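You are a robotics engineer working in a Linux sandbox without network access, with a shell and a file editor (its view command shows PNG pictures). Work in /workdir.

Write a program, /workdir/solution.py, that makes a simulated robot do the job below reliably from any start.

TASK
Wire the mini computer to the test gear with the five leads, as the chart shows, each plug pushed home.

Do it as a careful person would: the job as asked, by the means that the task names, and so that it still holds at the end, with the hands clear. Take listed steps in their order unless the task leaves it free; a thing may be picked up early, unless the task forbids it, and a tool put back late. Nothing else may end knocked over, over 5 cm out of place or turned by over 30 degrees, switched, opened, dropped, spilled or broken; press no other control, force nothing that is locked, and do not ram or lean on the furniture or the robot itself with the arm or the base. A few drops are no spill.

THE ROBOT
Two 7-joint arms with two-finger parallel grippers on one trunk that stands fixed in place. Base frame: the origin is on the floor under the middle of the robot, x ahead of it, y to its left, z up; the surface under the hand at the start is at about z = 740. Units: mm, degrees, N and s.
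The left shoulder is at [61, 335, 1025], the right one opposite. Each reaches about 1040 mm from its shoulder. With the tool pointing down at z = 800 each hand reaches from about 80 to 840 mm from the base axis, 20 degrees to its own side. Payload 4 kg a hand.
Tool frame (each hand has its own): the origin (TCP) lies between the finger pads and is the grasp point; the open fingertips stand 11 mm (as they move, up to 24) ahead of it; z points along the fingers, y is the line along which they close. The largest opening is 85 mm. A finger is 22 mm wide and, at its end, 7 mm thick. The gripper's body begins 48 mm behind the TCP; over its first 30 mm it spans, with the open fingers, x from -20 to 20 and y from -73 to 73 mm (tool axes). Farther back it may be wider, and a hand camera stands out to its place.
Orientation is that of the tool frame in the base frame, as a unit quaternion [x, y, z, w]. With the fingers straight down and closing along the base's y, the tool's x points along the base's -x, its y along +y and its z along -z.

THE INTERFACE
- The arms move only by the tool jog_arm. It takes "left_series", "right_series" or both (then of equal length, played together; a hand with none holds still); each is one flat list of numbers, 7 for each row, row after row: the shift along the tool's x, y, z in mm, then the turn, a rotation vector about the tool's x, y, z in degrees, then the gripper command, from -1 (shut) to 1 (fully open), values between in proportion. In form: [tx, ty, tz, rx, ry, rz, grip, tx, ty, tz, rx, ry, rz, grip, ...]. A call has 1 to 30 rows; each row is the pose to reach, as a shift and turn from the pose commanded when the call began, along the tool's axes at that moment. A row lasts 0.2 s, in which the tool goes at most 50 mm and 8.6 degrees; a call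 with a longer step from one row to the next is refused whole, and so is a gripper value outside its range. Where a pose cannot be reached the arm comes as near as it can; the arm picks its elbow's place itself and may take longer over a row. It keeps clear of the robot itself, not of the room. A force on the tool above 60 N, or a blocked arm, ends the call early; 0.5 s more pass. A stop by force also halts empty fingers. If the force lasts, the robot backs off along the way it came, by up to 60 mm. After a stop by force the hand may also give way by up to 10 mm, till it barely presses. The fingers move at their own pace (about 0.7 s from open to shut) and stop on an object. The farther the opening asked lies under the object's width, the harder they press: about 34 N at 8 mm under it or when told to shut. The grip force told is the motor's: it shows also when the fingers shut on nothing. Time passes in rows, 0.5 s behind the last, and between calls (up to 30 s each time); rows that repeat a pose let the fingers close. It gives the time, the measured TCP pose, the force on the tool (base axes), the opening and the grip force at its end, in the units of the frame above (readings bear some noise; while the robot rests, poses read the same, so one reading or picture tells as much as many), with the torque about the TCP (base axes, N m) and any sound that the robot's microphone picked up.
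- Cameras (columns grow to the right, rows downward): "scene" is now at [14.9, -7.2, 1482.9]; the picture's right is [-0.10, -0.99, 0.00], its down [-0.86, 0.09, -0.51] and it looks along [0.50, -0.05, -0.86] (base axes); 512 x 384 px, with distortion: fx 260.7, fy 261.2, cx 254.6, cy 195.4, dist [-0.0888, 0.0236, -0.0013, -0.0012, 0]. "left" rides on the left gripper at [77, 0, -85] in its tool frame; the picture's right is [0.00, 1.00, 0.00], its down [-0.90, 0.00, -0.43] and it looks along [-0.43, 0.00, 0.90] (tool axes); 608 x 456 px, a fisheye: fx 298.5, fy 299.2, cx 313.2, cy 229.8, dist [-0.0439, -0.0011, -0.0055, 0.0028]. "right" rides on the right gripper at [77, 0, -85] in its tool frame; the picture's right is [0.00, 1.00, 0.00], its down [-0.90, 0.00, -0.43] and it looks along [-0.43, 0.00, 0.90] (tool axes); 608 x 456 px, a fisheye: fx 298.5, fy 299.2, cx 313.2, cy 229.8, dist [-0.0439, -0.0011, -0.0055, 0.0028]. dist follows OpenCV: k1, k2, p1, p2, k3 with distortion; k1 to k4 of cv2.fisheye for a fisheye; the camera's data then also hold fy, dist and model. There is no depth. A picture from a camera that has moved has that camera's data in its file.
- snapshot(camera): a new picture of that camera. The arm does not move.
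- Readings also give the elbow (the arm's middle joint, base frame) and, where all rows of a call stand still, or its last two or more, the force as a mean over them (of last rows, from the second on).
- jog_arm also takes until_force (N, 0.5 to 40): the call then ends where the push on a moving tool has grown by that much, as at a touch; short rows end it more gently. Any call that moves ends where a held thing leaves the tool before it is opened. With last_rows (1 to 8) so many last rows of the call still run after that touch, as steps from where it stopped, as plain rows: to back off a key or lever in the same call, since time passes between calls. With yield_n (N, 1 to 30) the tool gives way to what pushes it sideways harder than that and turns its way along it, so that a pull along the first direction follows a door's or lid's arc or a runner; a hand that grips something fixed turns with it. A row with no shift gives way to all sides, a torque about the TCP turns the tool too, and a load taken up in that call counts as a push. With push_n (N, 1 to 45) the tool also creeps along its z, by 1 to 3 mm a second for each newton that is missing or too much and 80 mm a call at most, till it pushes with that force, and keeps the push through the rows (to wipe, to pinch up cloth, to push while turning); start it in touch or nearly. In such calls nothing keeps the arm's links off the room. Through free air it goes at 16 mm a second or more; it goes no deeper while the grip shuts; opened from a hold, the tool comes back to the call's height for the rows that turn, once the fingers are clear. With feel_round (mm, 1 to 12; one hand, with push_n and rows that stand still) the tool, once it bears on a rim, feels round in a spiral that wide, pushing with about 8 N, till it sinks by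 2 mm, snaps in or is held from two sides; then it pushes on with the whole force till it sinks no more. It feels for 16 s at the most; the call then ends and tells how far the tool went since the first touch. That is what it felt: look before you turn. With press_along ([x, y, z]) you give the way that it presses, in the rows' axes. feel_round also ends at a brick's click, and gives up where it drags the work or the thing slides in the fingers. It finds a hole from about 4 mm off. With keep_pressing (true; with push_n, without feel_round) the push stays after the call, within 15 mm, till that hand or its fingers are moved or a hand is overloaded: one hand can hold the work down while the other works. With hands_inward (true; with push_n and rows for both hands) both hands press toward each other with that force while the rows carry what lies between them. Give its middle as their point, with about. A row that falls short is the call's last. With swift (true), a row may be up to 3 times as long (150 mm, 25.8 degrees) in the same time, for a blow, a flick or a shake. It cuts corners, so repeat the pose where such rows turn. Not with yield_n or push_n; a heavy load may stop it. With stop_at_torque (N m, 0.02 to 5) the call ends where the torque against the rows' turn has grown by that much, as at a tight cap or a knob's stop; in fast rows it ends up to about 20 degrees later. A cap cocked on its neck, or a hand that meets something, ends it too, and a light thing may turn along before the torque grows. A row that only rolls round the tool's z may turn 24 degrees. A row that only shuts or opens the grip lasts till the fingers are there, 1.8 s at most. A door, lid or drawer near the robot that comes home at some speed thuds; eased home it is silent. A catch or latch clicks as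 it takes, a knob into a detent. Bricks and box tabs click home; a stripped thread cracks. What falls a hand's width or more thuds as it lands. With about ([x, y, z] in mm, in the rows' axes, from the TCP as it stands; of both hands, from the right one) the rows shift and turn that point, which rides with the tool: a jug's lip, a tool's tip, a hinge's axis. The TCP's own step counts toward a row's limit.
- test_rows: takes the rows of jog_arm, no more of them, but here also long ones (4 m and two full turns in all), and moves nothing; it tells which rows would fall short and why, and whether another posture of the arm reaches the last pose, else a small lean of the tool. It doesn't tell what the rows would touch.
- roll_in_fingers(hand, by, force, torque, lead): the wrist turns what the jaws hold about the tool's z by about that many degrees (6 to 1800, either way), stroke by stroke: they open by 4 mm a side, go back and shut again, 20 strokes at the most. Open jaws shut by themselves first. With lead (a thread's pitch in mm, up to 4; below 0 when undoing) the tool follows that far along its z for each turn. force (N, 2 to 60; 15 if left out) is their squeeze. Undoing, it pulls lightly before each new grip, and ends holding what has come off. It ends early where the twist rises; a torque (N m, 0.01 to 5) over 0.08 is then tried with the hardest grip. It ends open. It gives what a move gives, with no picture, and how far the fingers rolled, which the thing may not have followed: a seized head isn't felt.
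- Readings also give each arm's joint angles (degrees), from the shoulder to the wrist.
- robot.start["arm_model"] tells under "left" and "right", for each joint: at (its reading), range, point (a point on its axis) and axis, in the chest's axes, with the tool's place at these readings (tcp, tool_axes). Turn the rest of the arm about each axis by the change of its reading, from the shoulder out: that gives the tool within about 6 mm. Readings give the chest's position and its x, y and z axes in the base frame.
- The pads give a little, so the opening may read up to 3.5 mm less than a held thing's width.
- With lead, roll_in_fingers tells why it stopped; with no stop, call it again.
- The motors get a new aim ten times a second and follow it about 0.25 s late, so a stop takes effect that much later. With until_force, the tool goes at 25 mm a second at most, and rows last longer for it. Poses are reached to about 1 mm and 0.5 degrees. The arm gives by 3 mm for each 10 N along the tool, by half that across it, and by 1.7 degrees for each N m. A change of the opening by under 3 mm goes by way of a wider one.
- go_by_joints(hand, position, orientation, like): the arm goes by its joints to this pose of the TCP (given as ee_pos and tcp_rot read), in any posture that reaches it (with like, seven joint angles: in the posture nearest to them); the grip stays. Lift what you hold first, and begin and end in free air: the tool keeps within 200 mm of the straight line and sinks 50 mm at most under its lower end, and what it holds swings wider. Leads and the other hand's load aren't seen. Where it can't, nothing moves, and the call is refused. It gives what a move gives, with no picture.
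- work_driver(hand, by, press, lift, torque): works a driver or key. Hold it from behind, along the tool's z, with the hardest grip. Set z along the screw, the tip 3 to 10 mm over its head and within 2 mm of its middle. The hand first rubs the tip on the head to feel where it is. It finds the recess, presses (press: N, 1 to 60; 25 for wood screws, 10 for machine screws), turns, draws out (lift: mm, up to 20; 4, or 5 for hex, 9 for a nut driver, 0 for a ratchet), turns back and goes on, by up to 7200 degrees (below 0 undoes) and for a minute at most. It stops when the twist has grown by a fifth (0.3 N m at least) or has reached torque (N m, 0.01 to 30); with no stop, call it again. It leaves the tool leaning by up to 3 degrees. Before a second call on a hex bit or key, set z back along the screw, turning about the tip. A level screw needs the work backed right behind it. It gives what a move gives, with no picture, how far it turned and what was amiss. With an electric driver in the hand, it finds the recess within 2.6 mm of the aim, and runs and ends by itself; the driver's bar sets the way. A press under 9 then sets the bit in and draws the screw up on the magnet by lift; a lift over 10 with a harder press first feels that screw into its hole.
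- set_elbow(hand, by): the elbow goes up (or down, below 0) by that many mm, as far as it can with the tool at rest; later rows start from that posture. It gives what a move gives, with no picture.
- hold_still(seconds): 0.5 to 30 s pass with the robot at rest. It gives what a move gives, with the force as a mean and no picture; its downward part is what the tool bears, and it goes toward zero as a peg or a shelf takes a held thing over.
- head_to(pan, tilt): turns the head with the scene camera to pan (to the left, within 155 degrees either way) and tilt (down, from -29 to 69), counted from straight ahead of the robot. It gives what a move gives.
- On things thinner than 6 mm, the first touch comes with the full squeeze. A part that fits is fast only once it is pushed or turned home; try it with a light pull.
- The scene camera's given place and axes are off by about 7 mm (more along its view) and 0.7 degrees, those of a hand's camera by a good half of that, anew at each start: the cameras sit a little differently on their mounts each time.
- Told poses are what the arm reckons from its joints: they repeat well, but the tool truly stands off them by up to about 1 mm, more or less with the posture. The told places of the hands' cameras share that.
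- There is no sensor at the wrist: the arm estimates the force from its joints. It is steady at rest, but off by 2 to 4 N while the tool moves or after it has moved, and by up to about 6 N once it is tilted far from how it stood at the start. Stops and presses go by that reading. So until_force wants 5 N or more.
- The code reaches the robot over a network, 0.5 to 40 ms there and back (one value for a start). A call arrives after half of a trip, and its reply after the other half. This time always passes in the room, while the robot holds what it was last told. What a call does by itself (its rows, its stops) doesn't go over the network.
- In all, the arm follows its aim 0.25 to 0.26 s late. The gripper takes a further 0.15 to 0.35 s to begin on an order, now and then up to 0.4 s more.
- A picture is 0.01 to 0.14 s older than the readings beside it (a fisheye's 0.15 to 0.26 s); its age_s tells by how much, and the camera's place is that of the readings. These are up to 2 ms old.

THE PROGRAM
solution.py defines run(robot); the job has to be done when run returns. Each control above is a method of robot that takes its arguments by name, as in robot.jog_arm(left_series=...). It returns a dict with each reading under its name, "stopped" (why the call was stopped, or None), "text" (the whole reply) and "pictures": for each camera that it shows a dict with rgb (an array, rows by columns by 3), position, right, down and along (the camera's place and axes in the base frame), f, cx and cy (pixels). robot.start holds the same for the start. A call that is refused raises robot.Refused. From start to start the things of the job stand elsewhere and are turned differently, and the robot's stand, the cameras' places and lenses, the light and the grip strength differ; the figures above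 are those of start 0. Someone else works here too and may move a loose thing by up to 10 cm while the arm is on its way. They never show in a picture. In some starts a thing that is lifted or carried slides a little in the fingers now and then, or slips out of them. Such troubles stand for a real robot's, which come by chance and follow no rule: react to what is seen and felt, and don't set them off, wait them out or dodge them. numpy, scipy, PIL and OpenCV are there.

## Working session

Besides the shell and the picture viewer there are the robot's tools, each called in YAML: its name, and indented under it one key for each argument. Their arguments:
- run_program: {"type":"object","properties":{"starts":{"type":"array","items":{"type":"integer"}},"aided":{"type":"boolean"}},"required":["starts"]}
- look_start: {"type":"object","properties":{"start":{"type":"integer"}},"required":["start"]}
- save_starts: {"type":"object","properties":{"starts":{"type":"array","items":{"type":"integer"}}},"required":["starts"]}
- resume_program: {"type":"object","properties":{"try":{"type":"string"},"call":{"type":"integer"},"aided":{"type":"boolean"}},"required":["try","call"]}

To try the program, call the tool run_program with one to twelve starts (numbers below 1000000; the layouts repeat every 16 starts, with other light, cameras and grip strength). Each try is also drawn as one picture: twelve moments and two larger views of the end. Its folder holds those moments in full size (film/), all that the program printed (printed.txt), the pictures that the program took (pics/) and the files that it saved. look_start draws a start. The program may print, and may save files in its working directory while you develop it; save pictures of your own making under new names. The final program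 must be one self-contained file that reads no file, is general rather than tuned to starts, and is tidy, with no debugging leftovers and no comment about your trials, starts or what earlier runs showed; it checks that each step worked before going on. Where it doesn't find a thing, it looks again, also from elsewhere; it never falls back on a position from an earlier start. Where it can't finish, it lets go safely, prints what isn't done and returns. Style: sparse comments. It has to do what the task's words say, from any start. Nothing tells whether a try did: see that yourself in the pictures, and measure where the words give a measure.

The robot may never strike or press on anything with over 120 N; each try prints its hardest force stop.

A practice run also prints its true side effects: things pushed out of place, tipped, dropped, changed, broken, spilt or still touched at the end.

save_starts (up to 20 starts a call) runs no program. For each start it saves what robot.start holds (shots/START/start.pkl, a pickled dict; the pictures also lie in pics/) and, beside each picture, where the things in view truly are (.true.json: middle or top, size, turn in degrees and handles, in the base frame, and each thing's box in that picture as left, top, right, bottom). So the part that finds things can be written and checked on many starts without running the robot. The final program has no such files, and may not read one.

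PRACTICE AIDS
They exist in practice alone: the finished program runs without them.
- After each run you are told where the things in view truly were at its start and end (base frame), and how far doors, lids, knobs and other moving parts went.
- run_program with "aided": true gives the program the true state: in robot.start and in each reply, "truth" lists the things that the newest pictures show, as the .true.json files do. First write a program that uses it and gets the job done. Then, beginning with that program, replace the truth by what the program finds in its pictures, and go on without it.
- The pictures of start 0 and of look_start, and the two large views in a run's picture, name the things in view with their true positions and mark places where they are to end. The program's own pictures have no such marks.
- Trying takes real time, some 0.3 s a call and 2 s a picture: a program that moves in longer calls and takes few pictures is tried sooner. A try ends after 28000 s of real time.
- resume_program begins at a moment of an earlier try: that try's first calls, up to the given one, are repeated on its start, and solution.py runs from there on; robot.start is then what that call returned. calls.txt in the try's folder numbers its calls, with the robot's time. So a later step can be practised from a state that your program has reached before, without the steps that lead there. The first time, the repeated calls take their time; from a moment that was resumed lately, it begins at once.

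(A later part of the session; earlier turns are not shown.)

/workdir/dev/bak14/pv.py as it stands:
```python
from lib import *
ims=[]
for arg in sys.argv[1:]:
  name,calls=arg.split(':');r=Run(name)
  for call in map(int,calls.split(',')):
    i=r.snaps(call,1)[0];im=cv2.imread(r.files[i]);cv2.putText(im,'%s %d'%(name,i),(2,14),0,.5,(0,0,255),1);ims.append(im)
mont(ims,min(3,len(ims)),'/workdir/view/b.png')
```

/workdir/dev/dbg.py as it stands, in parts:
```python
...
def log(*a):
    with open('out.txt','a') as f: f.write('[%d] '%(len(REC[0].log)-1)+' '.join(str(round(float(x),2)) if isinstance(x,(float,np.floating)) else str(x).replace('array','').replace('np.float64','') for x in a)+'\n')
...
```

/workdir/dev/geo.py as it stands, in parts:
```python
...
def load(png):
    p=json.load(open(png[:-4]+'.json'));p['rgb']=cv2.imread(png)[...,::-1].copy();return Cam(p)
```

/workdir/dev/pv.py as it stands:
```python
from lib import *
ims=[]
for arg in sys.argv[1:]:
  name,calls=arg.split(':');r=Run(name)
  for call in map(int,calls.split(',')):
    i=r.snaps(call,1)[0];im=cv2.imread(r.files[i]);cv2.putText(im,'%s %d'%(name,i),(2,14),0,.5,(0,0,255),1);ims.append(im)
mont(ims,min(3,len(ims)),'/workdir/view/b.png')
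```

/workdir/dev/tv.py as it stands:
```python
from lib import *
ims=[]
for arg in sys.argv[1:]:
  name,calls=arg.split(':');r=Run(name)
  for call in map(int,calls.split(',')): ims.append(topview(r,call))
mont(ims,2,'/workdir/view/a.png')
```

View /workdir/view/a.png

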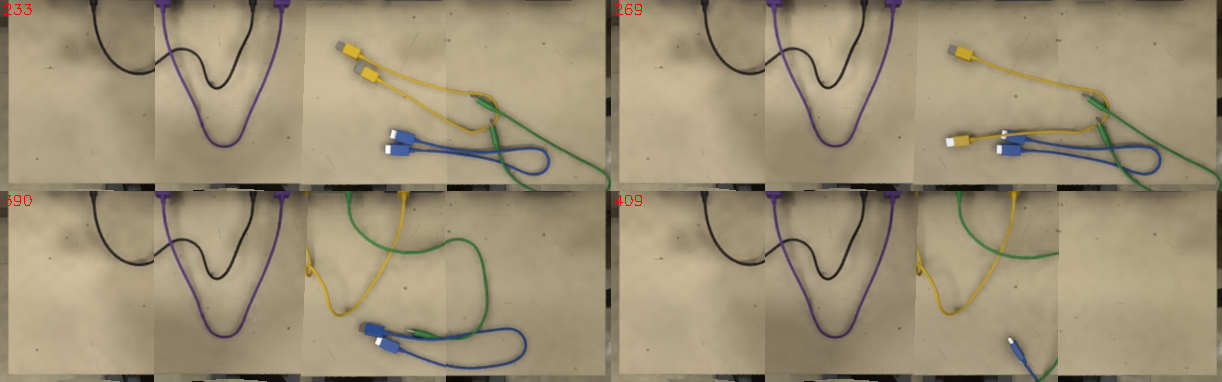

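```bash
cd /workdir/dev; python3 - <<'E'
import pickle,numpy as np
L=pickle.load(open('/workdir/runs/037_start514/log.pkl','rb'))
for i in range(386,412):
    n,kw,r=L[i]
    if n=='snapshot':print(i,'snap',kw);continue
    side='left' if 'left_series' in kw else 'right'
    print(i,side,r['time_s'],r[side+'_ee_pos'],r[side+'_wrist_force'],r[side+'_width'],[l for l in r['text'].split('\n') if 'heard' in l])
E
python3 pv.py 037_start514:392,403,405,407,409,411
```

```text
386 snap {'camera': 'right'}
387 left 584.2 [376.1, 139.5, 959.7] [-2.1, -2.2, -0.4] 85.2 []
388 snap {'camera': 'left'}
389 left 586.2 [376.2, 360.8, 959.4] [-0.6, -1.4, 1.6] 85.2 []
390 snap {'camera': 'left'}
391 right 592.3 [309.7, -248.8, 824.4] [0.8, 0.1, -0.1] 13.6 []
392 snap {'camera': 'right'}
393 right 593.1 [309.8, -250.4, 824.4] [0.2, 0.1, 0.2] 13.6 []
394 right 594.2 [309.9, -249.3, 781.4] [0.9, -2.7, 0.3] 13.6 []
395 right 595.7 [310.4, -250.5, 765.5] [0.2, -3.7, 1.0] 13.6 []
396 right 597.0 [310.3, -250.2, 764.5] [0.2, -3.2, 0.9] 2.8 []
397 right 598.1 [310.3, -250.2, 764.5] [0.0, -3.4, 1.0] 2.8 []
398 right 604.3 [321.7, -189.5, 770.1] [0.2, -1.5, 1.2] 2.8 []
399 right 605.4 [321.8, -189.5, 770.2] [0.5, -2.0, 1.4] 17.6 []
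400 right 606.5 [321.7, -189.5, 770.2] [0.6, -1.9, 1.2] 17.6 []
401 right 608.8 [322.1, -188.8, 950.4] [1.5, -2.3, -0.9] 17.6 []
402 right 610.1 [378.5, -81.0, 959.2] [0.3, -2.7, -0.4] 85.2 []
403 snap {'camera': 'right'}
404 right 612.1 [377.1, -300.8, 960.9] [0.9, -0.2, 1.4] 85.2 ['heard: thud, thud']
405 snap {'camera': 'right'}
406 left 614.0 [376.1, 139.5, 959.9] [0.5, -1.1, 1.6] 85.2 []
407 snap {'camera': 'left'}
408 left 616.0 [376.5, 360.9, 959.8] [-1.0, -0.6, 1.0] 85.2 []
409 snap {'camera': 'left'}
410 right 621.8 [221.0, -180.6, 823.8] [-0.2, -0.5, 3.0] 14.0 []
411 snap {'camera': 'right'}
```

View /workdir/view/b.png

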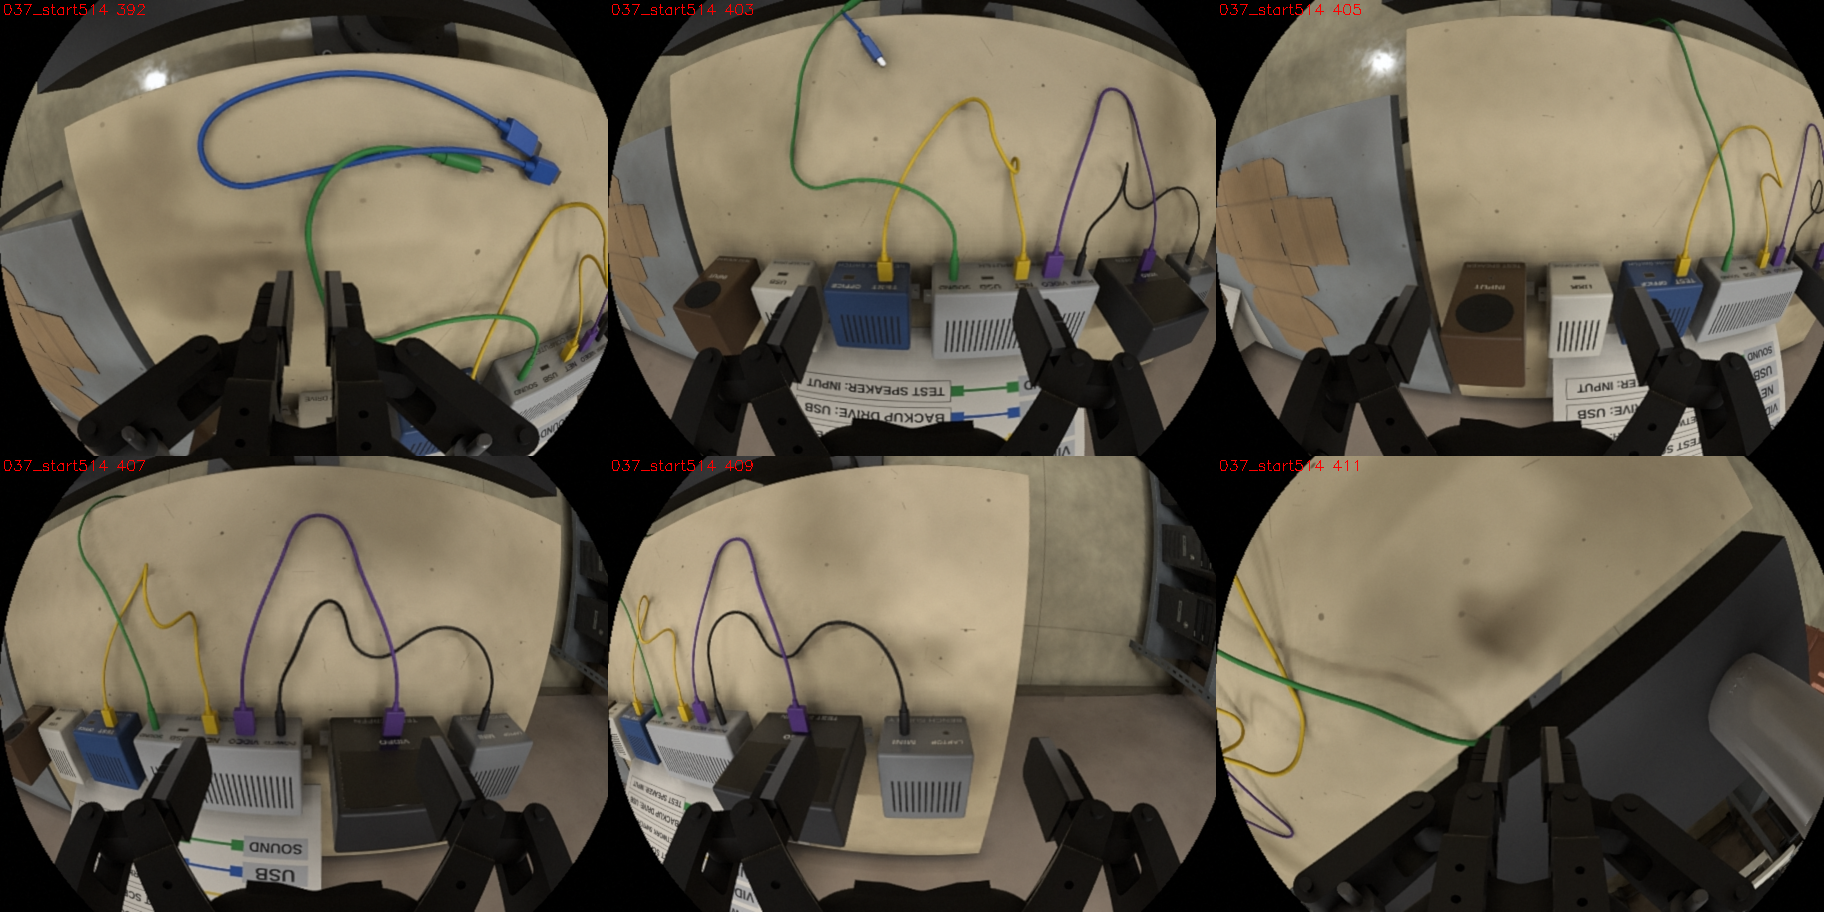

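```bash
cd /workdir; grep -v "sockets\|seated\|order\| push\| gap\|TOUCH\|carried\| held\| shut\| socket \|slopes\| cable \|pinched\| close\|ways" runs/037_start532/out.txt | sed 's/\[(\([0-9.]*\), \([-0-9]*\))\]/ok/g; s/survey t [0-9.]*//' | cut -c1-210 | sed -n '7,110p'
```

```text
[37]  power(423 219 113 0.68 ok) power(463 236 113 0.57 ok) video(288 107 119 0.71 ok) video(249 86 120 0.63 ok) net(439 5 128 0.58 ok) net(404 -21 125 0.58 ok) usb(314 -167 123 0.88 ok) usb(277 -192 124 0.75 o
[37] PULL sound right  23.48 45 [ 447. -309.] [ 296. -389.] [(([ 411., -198.]), 62), (([ 395., -219.]), 62)]
[46]  drawn True {} 2.8 [-1.5 -1.1 -0.8] []
[57]  power(423 219 113 0.67 ok) power(463 237 113 0.55 ok) video(288 108 119 0.71 ok) video(250 86 120 0.65 ok) net(392 -87 83 0.67 ok) net(425 -55 98 0.62 ok) usb(312 -174 102 0.87 ok) usb(278 -192 124 0.75 o
[57] PULL power left  31.6 45 [433.  18.] [253. -31.] [(([410., 141.]), 50), (([370., 124.]), 50)]
[65]  drawn True {} 3.2 [-0.5 -1.2  2.1] []
[76]  power(405 119 84 0.68 ok) power(349 136 74 0.65 ok) video(288 108 119 0.70 ok) video(249 86 120 0.62 ok) net(391 -86 84 0.64 ok) net(425 -55 97 0.61 ok) usb(311 -174 101 0.88 ok) usb(277 -192 124 0.79 ok)
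[76] PLUG network switch TEST right [425. -55. 747.] 97
[104]  power(349 136 74 0.69 ok) power(405 119 84 0.68 ok) video(288 107 119 0.72 ok) video(250 86 120 0.63 ok) net(391 -87 83 0.66 ok) usb(311 -174 101 0.88 ok) usb(278 -192 123 0.78 ok) sound(345 -198 101 0.9
[104] PLUG computer NET right [391. -87. 747.] 83
[116]  back 49.0 49.0
[134]  power(349 139 70 0.71 ok) power(405 120 79 0.71 ok) video(282 118 118 0.70 ok) video(247 90 118 0.63 ok) usb(293 -152 108 0.87 ok) usb(274 -189 95 0.81 ok) sound(377 -166 -8 0.93 ok) sound(362 -140 -5 0.
[134] PULL net right SWING 13.89 35 [295. -56.] [408.  12.] []
[143]  drawn True {'until_force': 8} 2.8 [-1.   1.5 -1.1] []
[154]  power(349 139 70 0.67 ok) power(406 126 81 0.46 ok) video(282 118 118 0.70 ok) video(248 90 118 0.64 ok) usb(293 -151 108 0.87 ok) usb(275 -189 95 0.82 ok) sound(381 -117 -61 0.94 []) sound(388 -85 -72 0
[154] PULL sound left  10.29 45 [356.  97.] [271. 100.] [(([378., -57.]), -62), (([367., -90.]), -62)]
[162]  drawn True {} 2.5 [-1.3  0.1 17. ] []
[173]  power(348 139 71 0.69 ok) power(404 120 79 0.67 ok) video(244 94 117 0.65 ok) video(282 119 117 0.57 ok) usb(293 -151 108 0.84 ok) usb(275 -189 95 0.80 ok) sound(377 -49 -53 0.93 ok) sound(369 -86 -41 0.
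[173] PLUG computer SOUND right [377. -49. 745.] -53
[188]  power(405 119 79 0.69 ok) power(349 138 71 0.67 ok) video(244 94 118 0.62 ok) video(282 119 118 0.56 ok) usb(293 -152 107 0.87 ok) usb(274 -189 95 0.83 ok) sound(377 -50 -51 0.78 []) sound(368 -86 -40 0.
[188] PULL sound left  20.96 52.0 [302.  36.] [291.  31.] [(([ 329., -105.]), -74)]
[197]  drawn True {} 2.0 [-1.   1.3  2.4] []
[208]  power(348 139 71 0.69 ok) power(404 120 79 0.69 ok) video(245 91 119 0.63 ok) video(282 119 117 0.55 ok) usb(293 -151 108 0.85 ok) usb(275 -189 95 0.80 ok) sound(374 -53 -44 0.90 []) sound(368 -71 -28 0.
[208] PULL sound right  22.88 19.0 [352. -31.] [285. -36.] [(([281., -68.]), -97)]
[216]  drawn True {'until_force': 8} 5.5 [ 0.4 -0.6  1.9] []
[227]  power(348 138 71 0.70 ok) power(402 117 75 0.67 ok) video(245 91 118 0.63 ok) video(282 118 117 0.57 ok) usb(293 -152 108 0.86 ok) usb(275 -189 95 0.81 ok) sound(364 -74 -22 0.92 []) sound(292 -66 -88 0.
[227] PULL net right SWING 0.7 35 [314. -82.] [405. -20.] []
[237]  drawn True {'until_force': 8} 3.2 [0.2 0.4 1.9] []
[248]  power(349 137 72 0.68 ok) power(403 116 75 0.62 ok) video(282 117 117 0.70 ok) video(245 90 118 0.65 ok) usb(293 -151 108 0.85 ok) usb(275 -189 95 0.81 ok) sound(469 -52 5 0.72 []) sound(473 -31 28 0.65 
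[248] PLUG computer POWER left [403. 116. 745.] 75
[278]  power(353 144 67 0.73 ok) video(282 118 117 0.72 ok) video(245 91 118 0.65 ok) usb(293 -151 108 0.86 ok) usb(275 -188 95 0.80 ok) sound(468 -51 5 0.71 []) sound(475 -29 28 0.64 ok)
[296]  power(353 145 66 0.72 ok) video(282 118 117 0.73 ok) video(245 91 119 0.64 ok) usb(293 -152 108 0.87 ok) usb(275 -189 95 0.84 ok) sound(468 -30 26 0.79 ok) sound(420 -50 -176 0.69 [])
[296] PLUG bench supply MINI left [353. 145. 745.] 66
[328]  video(330 174 94 0.56 []) video(308 183 85 0.56 []) usb(293 -152 108 0.85 ok) usb(275 -189 95 0.80 ok) sound(472 -28 27 0.80 ok) sound(417 -51 -174 0.70 [])
[328] PULL sound right  -20.0 40 [431. -44.] [ 351. -104.] []
[346]  video(330 174 96 0.59 []) video(308 183 84 0.51 []) usb(293 -152 108 0.87 ok) usb(275 -190 95 0.83 ok) sound(473 -27 29 0.79 ok) sound(414 -52 -171 0.67 ok)
[346] PLUG test speaker INPUT right [414. -52. 745.] -171
[364]  video(330 174 96 0.58 []) video(308 183 85 0.54 []) usb(293 -152 108 0.86 ok) usb(275 -189 95 0.81 ok) sound(472 -27 29 0.78 ok) sound(416 -51 -163 0.70 ok)
[364] PLUG computer SOUND right [416. -51. 745.] -163
[382]  video(331 174 95 0.58 []) video(308 183 85 0.55 []) usb(293 -151 108 0.85 ok) usb(275 -189 95 0.81 ok) sound(472 -27 29 0.79 ok) sound(404 -67 -139 0.57 ok)
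[382] PULL power left SWING 38.75 35 [290. 216.] [405. 273.] []
[390]  drawn True {'until_force': 8} 2.5 [ 0.3 -0.9  3.9] []
[401]  video(331 174 95 0.60 []) video(309 184 88 0.55 []) usb(294 -152 108 0.86 ok) usb(275 -189 95 0.79 ok) sound(473 -27 29 0.79 ok) sound(404 -67 -139 0.56 ok)
[401] PULL power left SWING 40.87 35 [329. 230.] [416. 261.] []
[409]  drawn True {'until_force': 8} 2.5 [0.1 0.  2.3] []
[420]  video(331 174 94 0.61 []) video(309 184 88 0.57 []) usb(294 -151 108 0.85 ok) usb(275 -189 95 0.78 ok) sound(470 -29 28 0.79 ok) sound(404 -66 -139 0.55 ok)
[420] PULL video left  34.54 22.0 [308. 140.] [278. 140.] [(([274., 184.]), 95)]
[428]  drawn True {} 3.2 [-0.4 -0.7  1.1] []
[439]  video(331 174 93 0.75 ok) video(274 182 96 0.66 ok) usb(294 -152 108 0.86 ok) usb(275 -189 95 0.81 ok) sound(473 -27 29 0.80 ok) sound(404 -66 -140 0.55 ok)
[439] PLUG computer VIDEO left [331. 174. 745.] 93
[450]  back 38.0 38.0
[470]  video(276 149 78 0.66 ok) usb(294 -152 108 0.85 ok) usb(275 -189 95 0.79 ok) sound(473 -27 28 0.77 ok) sound(426 -48 -158 0.66 [])
[470] PLUG test screen VIDEO left [276. 149. 745.] 78
[498]  usb(294 -152 108 0.84 ok) usb(275 -189 95 0.77 ok) sound(469 -29 28 0.78 ok) sound(404 -67 -138 0.54 ok)
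[498] PLUG backup drive USB right [ 294. -152.  744.] 108
[529]  usb(273 -197 84 0.82 ok) sound(473 -27 29 0.78 ok) sound(415 -51 -164 0.65 [])
[529] PLUG computer USB right [ 273. -197.  744.] 84
[558]  sound(423 -49 -160 0.84 []) sound(472 -27 28 0.76 ok)
[558] PULL usb right SWING 12.29 35 [ 284. -170.] [ 327. -213.] []
[567]  drawn True {'until_force': 8} 3.2 [-1.2  0.9  0.3] []
[578]  sound(472 -26 29 0.79 ok) sound(404 -65 -139 0.61 [])
[578] PULL usb right SWING 19.29 35 [ 293. -162.] [ 377. -226.] []
[586]  drawn True {'until_force': 8} 3.2 [-0.8  2.  -0.5] []
[597]  sound(473 -27 29 0.79 ok) sound(467 -47 1 0.71 [])
[597] STUCK
[605]  sound(471 -34 20 0.79 []) sound(415 -51 -164 0.70 [])
[605] PULL sound right  -20.0 40 [416. -50.] [336.  10.] []
[610]  landed on something True [-2.4 -2.9  8.3] [-6.4 -6.  19.8]
[619]  sound(470 -35 21 0.79 []) sound(415 -52 -167 0.73 [])
[619] STUCK
[627]  sound(466 -43 10 0.68 ok) sound(407 -63 -133 0.62 [])
[627] PULL usb right SWING 14.55 35 [ 305. -222.] [ 363. -255.] []
[635]  drawn True {'until_force': 8} 2.8 [-2.3 -0.8  0.3] []
[646]  sound(464 -43 9 0.70 ok) sound(406 -64 -136 0.63 [])
[646] PULL usb right SWING 13.27 35 [ 316. -226.] [ 359. -178.] []
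[655]  drawn True {'until_force': 8} 2.5 [-0.6 -1.   0.3] []
[666]  sound(465 -44 9 0.72 ok) sound(472 -20 38 0.47 ok)
[666] PULL net right SWING -0.13 35 [340.  -1.] [397.  22.] []
[675]  drawn True {'until_force': 8} 2.5 [-1.5  0.5 -1.3] []
[686]  sound(463 -44 9 0.73 ok) sound(473 -20 38 0.51 ok)
[686] PULL power left SWING 41.96 35 [338. 222.] [365. 194.] []
[694]  drawn True {'until_force': 8} 2.8 [-0.9  2.3  0. ] []
[705]  sound(464 -43 10 0.72 ok) sound(468 -24 33 0.49 [])
[705] PULL power left SWING 38.6 35 [338. 203.] [407. 161.] []
[713]  drawn True {'until_force': 8} 2.8 [1.2 1.8 4. ] []
[724]  sound(469 -43 10 0.60 ok) sound(468 -24 33 0.49 [])
[724] STUCK
[732]  sound(473 -27 30 0.78 ok) sound(425 -48 -158 0.65 ok)
[732] PULL usb right SWING 11.54 35 [ 323. -230.] [ 363. -186.] []
[740]  drawn True {'until_force': 8} 2.8 [-1.4  1.4  0. ] []
[751]  sound(472 -28 29 0.76 ok) sound(414 -52 -164 0.66 [])
[751] PULL usb right SWING 13.34 35 [ 325. -230.] [ 365. -186.] []
[759]  drawn True {'until_force': 8} 2.5 [-1.3  0.2  0.4] []
[770]  sound(471 -29 29 0.76 ok) sound(414 -51 -165 0.72 [])
[770] PLUG test speaker INPUT right [414. -51. 745.] -165
[783]  landed on something True [ 2.1 -0.5  3.6] [ 1.6 -0.3  6.6]
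[793]  sound(469 -28 28 0.78 ok) sound(412 -49 -163 0.75 [])
[793] PLUG test speaker INPUT right [412. -49. 745.] -163
[803]  landed on something True [ 1.7 -0.3  4.1] [4.9 0.6 5.8]
[813]  sound(467 -28 27 0.78 ok) sound(461 -47 1 0.72 [])
[813] STUCK
[821]  sound(471 -33 20 0.78 ok) sound(397 -63 -143 0.55 [])
[821] PULL usb right SWING 22.18 35 [ 329. -212.] [ 360. -182.] []
[829]  drawn True {'until_force': 8} 2.5 [-1.1 -0.8  0.1] []
```

```bash
cd /workdir/dev; python3 tv.py 037_start532:37,57,104,134,154,173,208,227,248,558 2>&1 | tail -3
```

```text
(no output)
```

View /workdir/view/a.png

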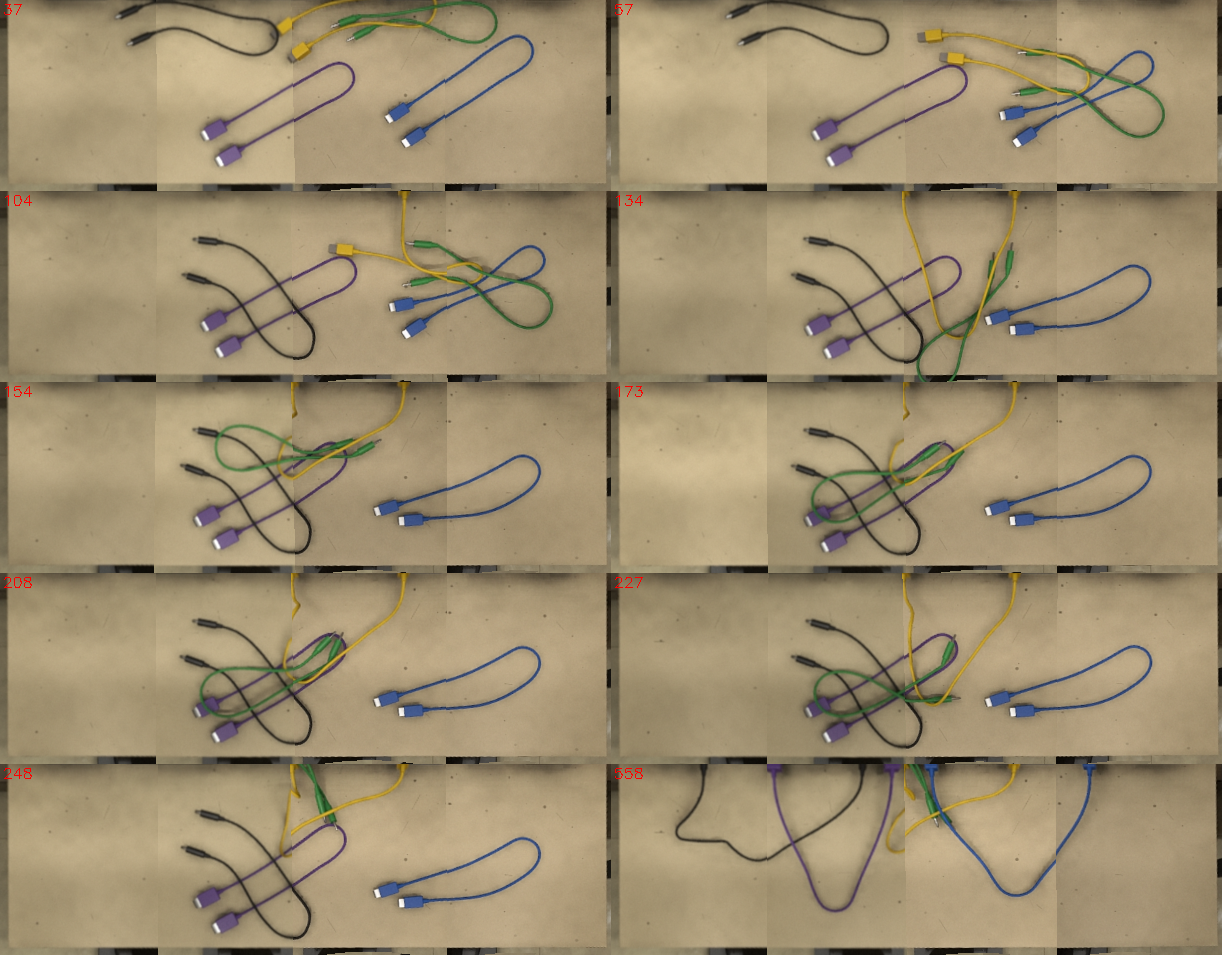

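```bash
cd /workdir/dev; python3 pv.py 037_start532:230,242,246,552,607,1500 2>&1 | tail -3; grep "order" ../runs/037_start532/out.txt | head -8;  grep "^\[\(57\|76\|134\|154\|173\|227\)\] .*\(survey\|ways\)" ../runs/037_start532/out.txt | cut -c1-420
```

```text
[37]  order ['sound', 'net', 'power', 'video', 'usb'] 11.23
[57]  order ['power', 'net', 'video', 'usb', 'sound'] 2.57
[76]  order ['net', 'power', 'video', 'sound', 'usb'] 6.85
[104]  order ['power', 'video', 'sound', 'net', 'usb'] 10.79
[134]  order ['sound', 'power', 'video', 'usb'] 3.76
[154]  order ['sound', 'power', 'video', 'usb'] 3.77
[173]  order ['sound', 'power', 'video', 'usb'] 3.79
[188]  order ['sound', 'power', 'video', 'usb'] 3.81
[57] survey t 92.6 power(423 219 113 0.67 [(4.5, 0)]) power(463 237 113 0.55 [(4.5, 0)]) video(288 108 119 0.71 [(4.5, 0)]) video(250 86 120 0.65 [(4.5, 0)]) net(392 -87 83 0.67 [(4.5, -24)]) net(425 -55 98 0.62 [(4.5, 0)]) usb(312 -174 102 0.87 [(4.5, 0)]) usb(278 -192 124 0.75 [(4.5, 0)]) sound(343 -196 96 0.83 [(4.5, 16)])
[57]  ways []
[76] survey t 127.9 power(405 119 84 0.68 [(4.5, 0)]) power(349 136 74 0.65 [(4.5, 0)]) video(288 108 119 0.70 [(4.5, 0)]) video(249 86 120 0.62 [(4.5, 0)]) net(391 -86 84 0.64 [(4.5, -24)]) net(425 -55 97 0.61 [(4.5, 0)]) usb(311 -174 101 0.88 [(4.5, 0)]) usb(277 -192 124 0.79 [(4.5, 0)]) sound(343 -196 97 0.91 [(4.5, 16)])
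[76]  ways [(-12, 'network switch TEST', [425.0, -55.0])]
[134] survey t 216.9 power(349 139 70 0.71 [(4.5, 0)]) power(405 120 79 0.71 [(4.5, 0)]) video(282 118 118 0.70 [(4.5, 0)]) video(247 90 118 0.63 [(4.5, 0)]) usb(293 -152 108 0.87 [(4.5, 8)]) usb(274 -189 95 0.81 [(4.5, 0)]) sound(377 -166 -8 0.93 [(3.0, 0)]) sound(362 -140 -5 0.91 [])
[134]  ways [(16, 'test speaker INPUT', [377.0, -166.0])]
[154] survey t 251.2 power(349 139 70 0.67 [(4.5, 0)]) power(406 126 81 0.46 [(4.5, 0)]) video(282 118 118 0.70 [(4.5, 0)]) video(248 90 118 0.64 [(4.5, 0)]) usb(293 -151 108 0.87 [(4.5, 8)]) usb(275 -189 95 0.82 [(4.5, 0)]) sound(381 -117 -61 0.94 []) sound(388 -85 -72 0.84 [])
[154]  ways []
[173] survey t 279.3 power(348 139 71 0.69 [(4.5, 0)]) power(404 120 79 0.67 [(4.5, 0)]) video(244 94 117 0.65 [(4.5, 0)]) video(282 119 117 0.57 [(4.5, 24)]) usb(293 -151 108 0.84 [(4.5, 8)]) usb(275 -189 95 0.80 [(4.5, 0)]) sound(377 -49 -53 0.93 [(4.5, 0)]) sound(369 -86 -41 0.61 [])
[173]  ways [(-19, 'computer SOUND', [377.0, -49.0])]
[227] survey t 389.6 power(348 138 71 0.70 [(4.5, 0)]) power(402 117 75 0.67 [(4.5, 0)]) video(245 91 118 0.63 [(4.5, 8)]) video(282 118 117 0.57 [(4.5, 16)]) usb(293 -152 108 0.86 [(4.5, 8)]) usb(275 -189 95 0.81 [(4.5, 0)]) sound(364 -74 -22 0.92 []) sound(292 -66 -88 0.60 [])
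[227]  ways []
```

View /workdir/view/b.png

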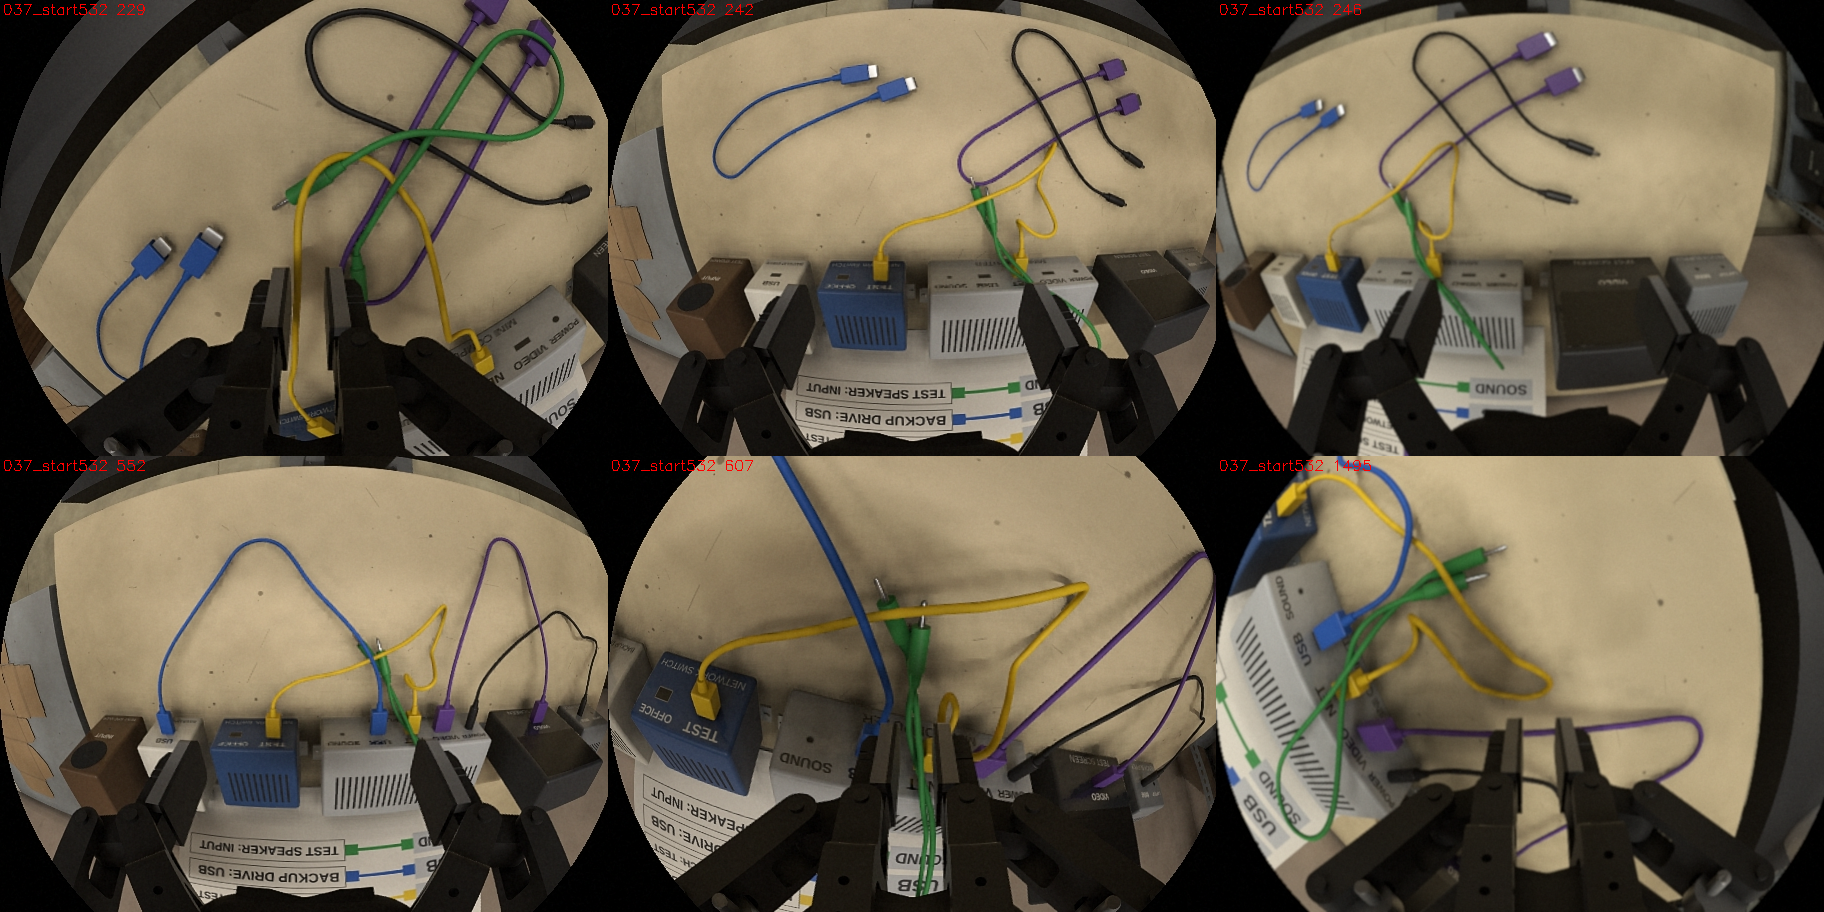

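```bash
cd /workdir; for d in runs/03[2347]_*; do [ -f $d/out.txt ] && echo "$(basename $d) L$(( $(echo $d | sed 's/.*start//') % 16 )) rounds $(grep -c 'survey t' $d/out.txt) swing $(grep -c SWING $d/out.txt) drag $(grep -c 'PULL.* -[23]0.0 40' $d/out.txt) pulls $(grep -c PULL $d/out.txt) stuck $(grep -c STUCK $d/out.txt) failed $(grep -c FAILED $d/out.txt)"; done | awk '$4>21' | column -t; grep -v "sockets\|seated\|order\| push\| gap\|TOUCH\|carried\| held\| shut\| socket \|slopes\| cable \|pinched\| close\|ways\|drawn True\|survey" runs/037_start498/out.txt | cut -c1-120 | sed -n '7,100p'
```

```text
[38] PULL sound left  7.22 45 [ 414. -355.] [ 293. -377.] [(([ 424., -195.]), 62), (([ 391., -200.]), 62)]
[59] PLUG computer POWER left [390. 299. 745.] 110
[88] PLUG bench supply MINI left [350. 235. 745.] 99
[117] PULL power left SWING 41.58 35 [313. 183.] [369. 152.] []
[136] PULL power left SWING 43.2 35 [330. 192.] [381. 165.] []
[155] PULL net right  29.57 45 [ 394. -151.] [ 262. -180.] [(([403., -59.]), 50), (([359., -54.]), 50)]
[174] PLUG computer VIDEO left [293. 213. 745.] 75
[201]  WEDGED 21.1 ['heard: pop']
[201]  FAILED
[214] PLUG computer VIDEO left [293. 215. 745.] 78
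[239]  WEDGED 21.1 ['heard: pop']
[239]  FAILED
[254] PLUG test screen VIDEO left [251. 226. 746.] 81
[283] PLUG computer VIDEO left [361. 308. 745.] 88
[338] PLUG computer VIDEO left [424. 145. 746.] -15
[350] PULL video left  26.8 40.0 [344. 105.] [356. 118.] [(([289., 198.]), 130)]
[369] PULL video left  32.61 25.0 [331. 164.] [343. 172.] [(([316., 219.]), 121)]
[391] PULL video left  35.2 19.0 [323. 211.] [356. 223.] [(([350., 257.]), 101)]
[410] PLUG computer VIDEO left [367. 251. 746.] 64
[424]  FAILED
[435] PULL video left  -20.0 40 [408.  62.] [328. 122.] []
[442]  landed on something True [ 1.1 -0.4  2. ] [0.5 1.3 4.9]
[451] PULL power left  -30.0 40 [440. 161.] [360. 221.] []
[471] PULL power left  -20.0 40 [299. 134.] [322. 194.] []
[491] PULL power left  -20.0 40 [350. 213.] [322. 273.] []
[500]  landed on something True [ 2.2 -0.8  2.2] [-0.2  0.9  6.9]
[509] PULL power left  -30.0 40 [329. 179.] [322. 239.] []
[514]  landed on something True [2.6 0.3 8.6] [-0.1  1.2 22. ]
[523] PULL power left  -20.0 40 [335. 215.] [322. 275.] []
[544] PLUG computer POWER left [329. 226. 745.] -101
[574] PLUG network switch TEST right [402. -62. 746.] 52
[602] PLUG computer NET right [368. -41. 746.] 48
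[629] PULL sound right  19.3 49.0 [ 354. -309.] [ 366. -315.] [(([ 430., -199.]), 61)]
[648] PLUG test speaker INPUT right [ 400. -188.  745.] 82
[678] PLUG computer SOUND right [ 367. -180.  745.] 61
[706] PULL net right SWING 40.1 35 [260. -43.] [333.  46.] []
[711]  landed on something True [0.5 0.5 4.3] [-1.  -1.6  9.5]
[720] PULL net right SWING 30.08 35 [276. -16.] [ 349. -115.] []
[725]  landed on something True [0.1 0.9 3.2] [-0.2 -0.3  6.7]
[734] PULL usb right  26.38 22.0 [300. -94.] [ 278. -112.] [(([248., -81.]), 134)]
[753] PLUG computer USB right [304. -41. 745.] 126
[780] PLUG backup drive USB right [226. -64. 744.] 126
[808] PULL video left  -20.0 40 [314. 120.] [322. 180.] []
[827] PLUG computer VIDEO left [366. 179. 746.] -5
[842] PLUG computer VIDEO left [366. 179. 746.] -5
[854] PULL video left  26.22 19.0 [333. 182.] [253. 275.] [(([270., 305.]), 61)]
[859]  landed on something True [ 2.6 -1.2  3.9] [ 2.5 -0.1  9.5]
[868] PULL video left  -30.0 40 [314. 164.] [322. 224.] []
[889] PULL video left  -20.0 40 [329. 242.] [322. 182.] []
[908] PULL video left  -20.0 40 [314. 180.] [322. 240.] []
[927] PLUG computer VIDEO left [375. 229. 746.] -18
[939] PLUG computer VIDEO left [375. 230. 746.] -17
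[951] PULL video left  -20.0 40 [324. 240.] [322. 300.] []
[970] PULL video left  -20.0 40 [338. 293.] [322. 233.] []
[991] PLUG computer VIDEO left [350. 210. 745.] -28
[1014] PLUG computer VIDEO left [350. 210. 745.] -28
[1034] PULL video left  -20.0 40 [299. 228.] [322. 288.] []
[1053] PLUG computer VIDEO left [362. 260. 746.] -54
[1066] PULL video left  -20.0 40 [342. 282.] [322. 222.] []
[1071]  landed on something True [0.9 0.3 2.2] [-0.1  0.6  4.9]
[1080] PULL video left  -20.0 40 [326. 291.] [322. 231.] []
[1099] PLUG computer VIDEO left [361. 200. 745.] -51
[1111] PLUG computer VIDEO left [361. 200. 745.] -51
[1123] PULL video left  -20.0 40 [332. 228.] [322. 168.] []
[1128]  landed on something True [ 0.3 -0.7  2.5] [ 1.1 -1.1  7.1]
[1137] STUCK
[1145] PULL video left  -20.0 40 [326. 228.] [322. 168.] []
[1164] PULL video left  5.06 25.0 [315. 173.] [273.  72.] [(([313.,  35.]), -42)]
[1183] PLUG computer VIDEO left [327.  81. 746.] -49
[1205] PLUG computer VIDEO left [322.  90. 746.] -48
[1227] PLUG computer VIDEO left [317.  99. 746.] -47
[1248] PLUG computer VIDEO left [313. 108. 746.] -44
[1270] PLUG computer VIDEO left [307. 117. 746.] -45
[1291] PLUG computer VIDEO left [300. 125. 746.] -45
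[1312] PLUG computer VIDEO left [293. 137. 746.] -50
[1333] PLUG computer VIDEO left [286. 148. 746.] -51
[1354] PLUG computer VIDEO left [279. 161. 746.] -55
[1376] PLUG computer VIDEO left [272. 175. 746.] -59
[1397] PLUG computer VIDEO left [266. 187. 745.] -64
[1408]  tip? 62 False 35.0 -490.94 30.69
[1408]  tip? -62 True 33.93 33.02 30.69
[1419] PLUG computer VIDEO left [262. 205. 745.] -64
[1440] PLUG computer VIDEO left [262. 200. 745.] -67
[1452] PULL video left  20.38 31.0 [283. 255.] [346. 350.] [(([308., 414.]), 121)]
[1472] PLUG computer VIDEO left [299. 350. 746.] -128
[1499]  FAILED
[1516] PLUG computer VIDEO left [311. 367. 746.] -133
[1528]  back 33.0 33.0bash: column: command not found
```

```bash
cd /workdir; for d in runs/03[2347]_*; do [ -f $d/out.txt ] && echo "$(basename $d) L$(( $(echo $d | sed 's/.*start//') % 16 )) rounds $(grep -c 'survey t' $d/out.txt) swing $(grep -c SWING $d/out.txt) drag $(grep -c 'PULL.* -[23]0.0 40' $d/out.txt) pulls $(grep -c PULL $d/out.txt) stuck $(grep -c STUCK $d/out.txt) failed $(grep -c FAILED $d/out.txt) wedged $(grep -c WEDGED $d/out.txt)"; done | awk '$4>21'; awk -F'[][]' '$2>=174 && $2<=340' runs/037_start498/out.txt | grep -v "sockets\|order\|slopes\|survey" | cut -c1-200;  awk -F'[][]' '$2>=1183 && $2<=1230' runs/037_start498/out.txt | grep -v "sockets\|order\|seated" | cut -c1-200
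```

```text
032_start401 L1 rounds 90 swing 8 drag 62 pulls 77 stuck 2 failed 0 wedged 0
032_start404 L4 rounds 36 swing 4 drag 0 pulls 17 stuck 0 failed 0 wedged 0
032_start405 L5 rounds 30 swing 4 drag 1 pulls 9 stuck 0 failed 1 wedged 0
032_start410 L10 rounds 33 swing 4 drag 2 pulls 13 stuck 0 failed 0 wedged 0
033_start418 L2 rounds 26 swing 4 drag 0 pulls 9 stuck 0 failed 0 wedged 0
033_start422 L6 rounds 28 swing 5 drag 1 pulls 15 stuck 0 failed 0 wedged 0
034_start434 L2 rounds 34 swing 6 drag 1 pulls 16 stuck 0 failed 0 wedged 0
034_start436 L4 rounds 26 swing 3 drag 1 pulls 11 stuck 0 failed 0 wedged 0
034_start438 L6 rounds 26 swing 2 drag 2 pulls 8 stuck 0 failed 0 wedged 0
034_start452 L4 rounds 28 swing 2 drag 2 pulls 8 stuck 0 failed 1 wedged 0
034_start458 L10 rounds 29 swing 6 drag 0 pulls 13 stuck 0 failed 0 wedged 0
037_start498 L2 rounds 74 swing 4 drag 17 pulls 31 stuck 1 failed 4 wedged 2
037_start500 L4 rounds 29 swing 6 drag 0 pulls 13 stuck 0 failed 0 wedged 0
037_start501 L5 rounds 26 swing 4 drag 0 pulls 7 stuck 0 failed 0 wedged 0
037_start502 L6 rounds 25 swing 4 drag 2 pulls 11 stuck 0 failed 0 wedged 0
037_start506 L10 rounds 36 swing 6 drag 0 pulls 18 stuck 0 failed 0 wedged 0
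037_start514 L2 rounds 40 swing 5 drag 14 pulls 22 stuck 6 failed 0 wedged 0
037_start516 L4 rounds 30 swing 6 drag 0 pulls 16 stuck 0 failed 0 wedged 0
037_start518 L6 rounds 35 swing 4 drag 1 pulls 15 stuck 0 failed 0 wedged 0
037_start522 L10 rounds 37 swing 6 drag 2 pulls 18 stuck 0 failed 0 wedged 0
037_start532 L4 rounds 81 swing 22 drag 6 pulls 36 stuck 10 failed 0 wedged 0
[174]  seated power(1.0 0.3 0.63) power(0.8 -0.7 0.55)
[174]  ways [(8, 'computer VIDEO', [293.0, 213.0]), (68, 'test screen VIDEO', [293.0, 213.0]), (69, 'computer VIDEO', [251.0, 225.0]), (59, 'test screen VIDEO', [251.0, 225.0])]
[174] PLUG computer VIDEO left [293. 213. 745.] 75
[181]  close [292.5 213.6 745.4] 76.61 -0.03 0.77 [(4.5, 0), (3.0, 0)] 1 
[186]  shut (10, 0) 0 0.1 [-2.3  0.  22.1]
[187]  held [ 2.1 -0.3 -0.1] 0.89 0.0 w 21.1 
[188]  carried True {} [0.3 1.9 1.4] []
[189]  held [ 2.  -0.2 -0.2] 0.79 0.0 w 21.1 
[191]  push 14 0 [ 5.5  0.2 -0. ] [-2.3  0.3 -0.4] ['first touch: [3.1, 0.3, -0.1]', 'it sank and bears again, or is held from two sides']
[192]  push 22 0 [7.4 0.1 0.2] [-18.5   3.6   4. ] []
[193]  push 16 6 [ 5.6  0.4 -3.1] [-17.4   2.8   4.9] []
[194]  push 16 6 [ 4.4  0.2 -6.1] [-17.5   4.2   3.9] ['heard: snap']
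[195]  push 18 0 [ 4.4  0.2 -6.1] [-18.1   4.3   2.6] []
[198]  gap computer VIDEO 2.44 -4.02 0.73 
[201]  WEDGED 21.1 ['heard: pop']
[201]  FAILED
[214]  seated power(-0.3 -0.8 0.63) power(0.3 -0.8 0.55)
[214]  ways [(37, 'computer VIDEO', [293.0, 215.0]), (97, 'test screen VIDEO', [293.0, 215.0]), (68, 'computer VIDEO', [251.0, 226.0]), (58, 'test screen VIDEO', [251.0, 226.0])]
[214] PLUG computer VIDEO left [293. 215. 745.] 78
[218]  close [293.  215.2 745.4] 80.03 -0.06 0.78 [(4.5, 0), (3.0, 0)] 0 
[224]  shut (10, 0) 0 -0.2 [-1.9  0.  22.3]
[225]  held [ 1.7 -0.4 -0. ] 0.91 0.0 w 20.8 
[226]  carried True {} [-0.1  0.8  0.3] []
[227]  held [ 1.7 -0.2 -0.2] 0.84 0.0 w 21.1 
[229]  push 14 0 [7.6 0.4 0.8] [-0.7  1.1  0.3] ['first touch: [8.8, 2.4, 1.0]', 'it sank and bears again, or is held from two sides']
[230]  push 22 0 [9.2 0.1 1.5] [-19.    4.9   6.9] []
[231]  push 16 6 [ 6.6 -0.1 -1.6] [-19.2   4.4   4.6] []
[232]  push 16 6 [ 4.3 -0.1 -4.7] [-19.2   4.4   3.5] ['heard: snap']
[233]  push 18 0 [ 4.1  0.1 -4.7] [-17.    4.9   3.4] []
[236]  gap computer VIDEO 3.16 2.16 0.79 
[239]  WEDGED 21.1 ['heard: pop']
[239]  FAILED
[246]  socket computer VIDEO 0.72 [0.  0.8 0.8] 32.0
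[254]  seated power(-0.8 1.1 0.69) power(-0.2 -0.9 0.58)
[254]  ways [(68, 'computer VIDEO', [251.0, 226.0]), (58, 'test screen VIDEO', [251.0, 226.0])]
[254] PLUG test screen VIDEO left [251. 226. 746.] 81
[258]  close [251.1 225.9 745.3] 82.12 -0.11 0.76 [(4.5, 0), (3.0, 0)] 0 
[264]  shut (15, 0) 0 0.1 [-1.9  0.  23.4]
[265]  held [ 1.2 -0.3 -0.2] 0.81 0.0 w 21.1 
[266]  carried True {} [-0.4  1.1  0.4] []
[267]  held [ 0.9  0.  -0.3] 0.9 0.0 w 20.8 
[269]  push 14 0 [9.3 0.4 0.2] [-2.7  1.8 -1.2] ['first touch: [6.6, 0.3, 0.2]', 'heard: snap', 'it sank and bears again, or is held from two sides']
[270]  push 18 0 [9.6 0.4 0.6] [-18.2   2.7   6. ] []
[273]  gap test screen VIDEO -2.04 0.03 0.81 
[283]  seated power(0.3 0.3 0.61) power(-0.3 -1.2 0.55) video(3.3 -0.5 0.84)
[283]  ways [(-13, 'computer VIDEO', [361.0, 308.0])]
[283] PLUG computer VIDEO left [361. 308. 745.] 88
[285]  close [361.4 308.3 745.4] 89.28 -0.1 0.78 [(4.5, 0), (3.0, 0)] 0 
[290]  shut (10, 0) 0 0.1 [-2.6  0.  21.8]
[291]  held [ 1.5  0.  -0.1] 0.95 0.0 w 21.1 
[292]  carried True {} [-0.8  2.5 -0.5] []
[293]  held [ 1.1 -0.1 -0.2] 0.85 0.0 w 20.8 
[295]  push 14 0 [ 6.1 -0.9 -0. ] [-3.2  1.1 -1. ] ['first touch: [3.0, -0.1, -0.1]', 'it sank and bears again, or is held from two sides']
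[296]  push 22 0 [ 7.6 -0.8  0.6] [-19.6   4.8   6.1] []
[297]  push 16 6 [ 5.8 -0.9 -2.6] [-17.6   3.9   4.9] []
[298]  push 16 6 [ 4.3 -0.9 -5.5] [-17.5   3.4   3.5] ['heard: snap']
[299]  push 18 0 [ 4.3 -0.9 -5.4] [-17.4   4.3   4.2] []
[302]  gap computer VIDEO 3.8 -3.41 0.73 
[311]  seated power(0.0 0.0 0.01) video(0.0 0.0 0.00) power(-0.3 -0.7 0.52) video(1.4 -0.7 0.79)
[317] TOUCH computer VIDEO 0.0 False
[327] TOUCH computer POWER 0.0 False
[338]  seated power(-0.4 -1.4 0.55) video(3.3 -0.5 0.82)
[338]  ways [(-4, 'computer VIDEO', [424.0, 145.0])]
[338] PLUG computer VIDEO left [424. 145. 746.] -15
[1183] survey t 1838.6 video(327 81 -49 0.51 [(4.5, 8)])
[1183]  ways [(-6, 'computer VIDEO', [327.0, 81.0])]
[1183] PLUG computer VIDEO left [327.  81. 746.] -49
[1188]  slopes [51. 51. 46. 55. 55. 53. 46. 42. 31.]
[1188]  close [326.4  81.4 748.3] -44.83 -11.01 0.7 [(4.5, 16), (3.0, 16)] 232 
[1194]  shut (10, 0) 16 2.1 [-2.3 -0.  18.1]
[1205] survey t 1866.8 video(322 90 -48 0.55 [(3.0, 8)])
[1205]  ways [(23, 'computer VIDEO', [322.0, 90.0])]
[1205] PLUG computer VIDEO left [322.  90. 746.] -48
[1210]  slopes [48. 49. 48. 52. 54. 53. 46. 41. 31.]
[1210]  close [320.2  89.7 748.2] -44.17 -10.99 0.72 [(4.5, 16), (3.0, 16)] 228 
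[1216]  shut (10, 0) 16 2.1 [-1.6 -0.  18.5]
[1227] survey t 1896.8 video(317 99 -47 0.55 [(3.0, 8)])
[1227]  ways [(23, 'computer VIDEO', [317.0, 99.0])]
[1227] PLUG computer VIDEO left [317.  99. 746.] -47
```

```bash
cd /workdir/dev; python3 pv.py 037_start498:189,198,227,236,302,305 2>&1 | tail -3; python3 - <<'E'
import pickle,numpy as np
L=pickle.load(open('/workdir/runs/037_start498/log.pkl','rb'))
for i in range(299,312):
    n,kw,r=L[i]
    if n=='snapshot':print(i,'snap',kw);continue
    side='left' if 'left_series' in kw else 'right'
    print(i,side,r['time_s'],r[side+'_ee_pos'],r[side+'_wrist_force'],r[side+'_width'],[l for l in r['text'].split('\n') if 'heard' in l])
E
```

```text
299 left 471.9 [455.9, 67.6, 793.7] [-17.4, 4.3, 4.2] 20.8 []
300 left 473.9 [455.7, 67.2, 793.8] [-2.2, -0.1, 0.4] 28.7 []
301 left 475.0 [455.7, 67.4, 793.8] [-2.5, -0.2, 0.4] 28.7 []
302 snap {'camera': 'left'}
303 left 476.1 [460.8, 68.1, 839.1] [-6.1, 1.2, -9.0] 28.7 []
304 left 477.7 [379.5, 139.2, 963.7] [-0.5, 0.5, 0.2] 85.1 ['heard: pop, pop']
305 snap {'camera': 'left'}
306 left 479.7 [377.7, 359.9, 960.5] [-0.3, 0.0, -0.6] 85.1 []
307 snap {'camera': 'left'}
308 right 481.6 [375.4, -80.9, 959.3] [0.9, 1.0, -0.9] 85.1 []
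309 snap {'camera': 'right'}
310 right 483.6 [375.9, -300.3, 959.5] [0.7, 0.2, -0.2] 85.1 []
311 snap {'camera': 'right'}
```

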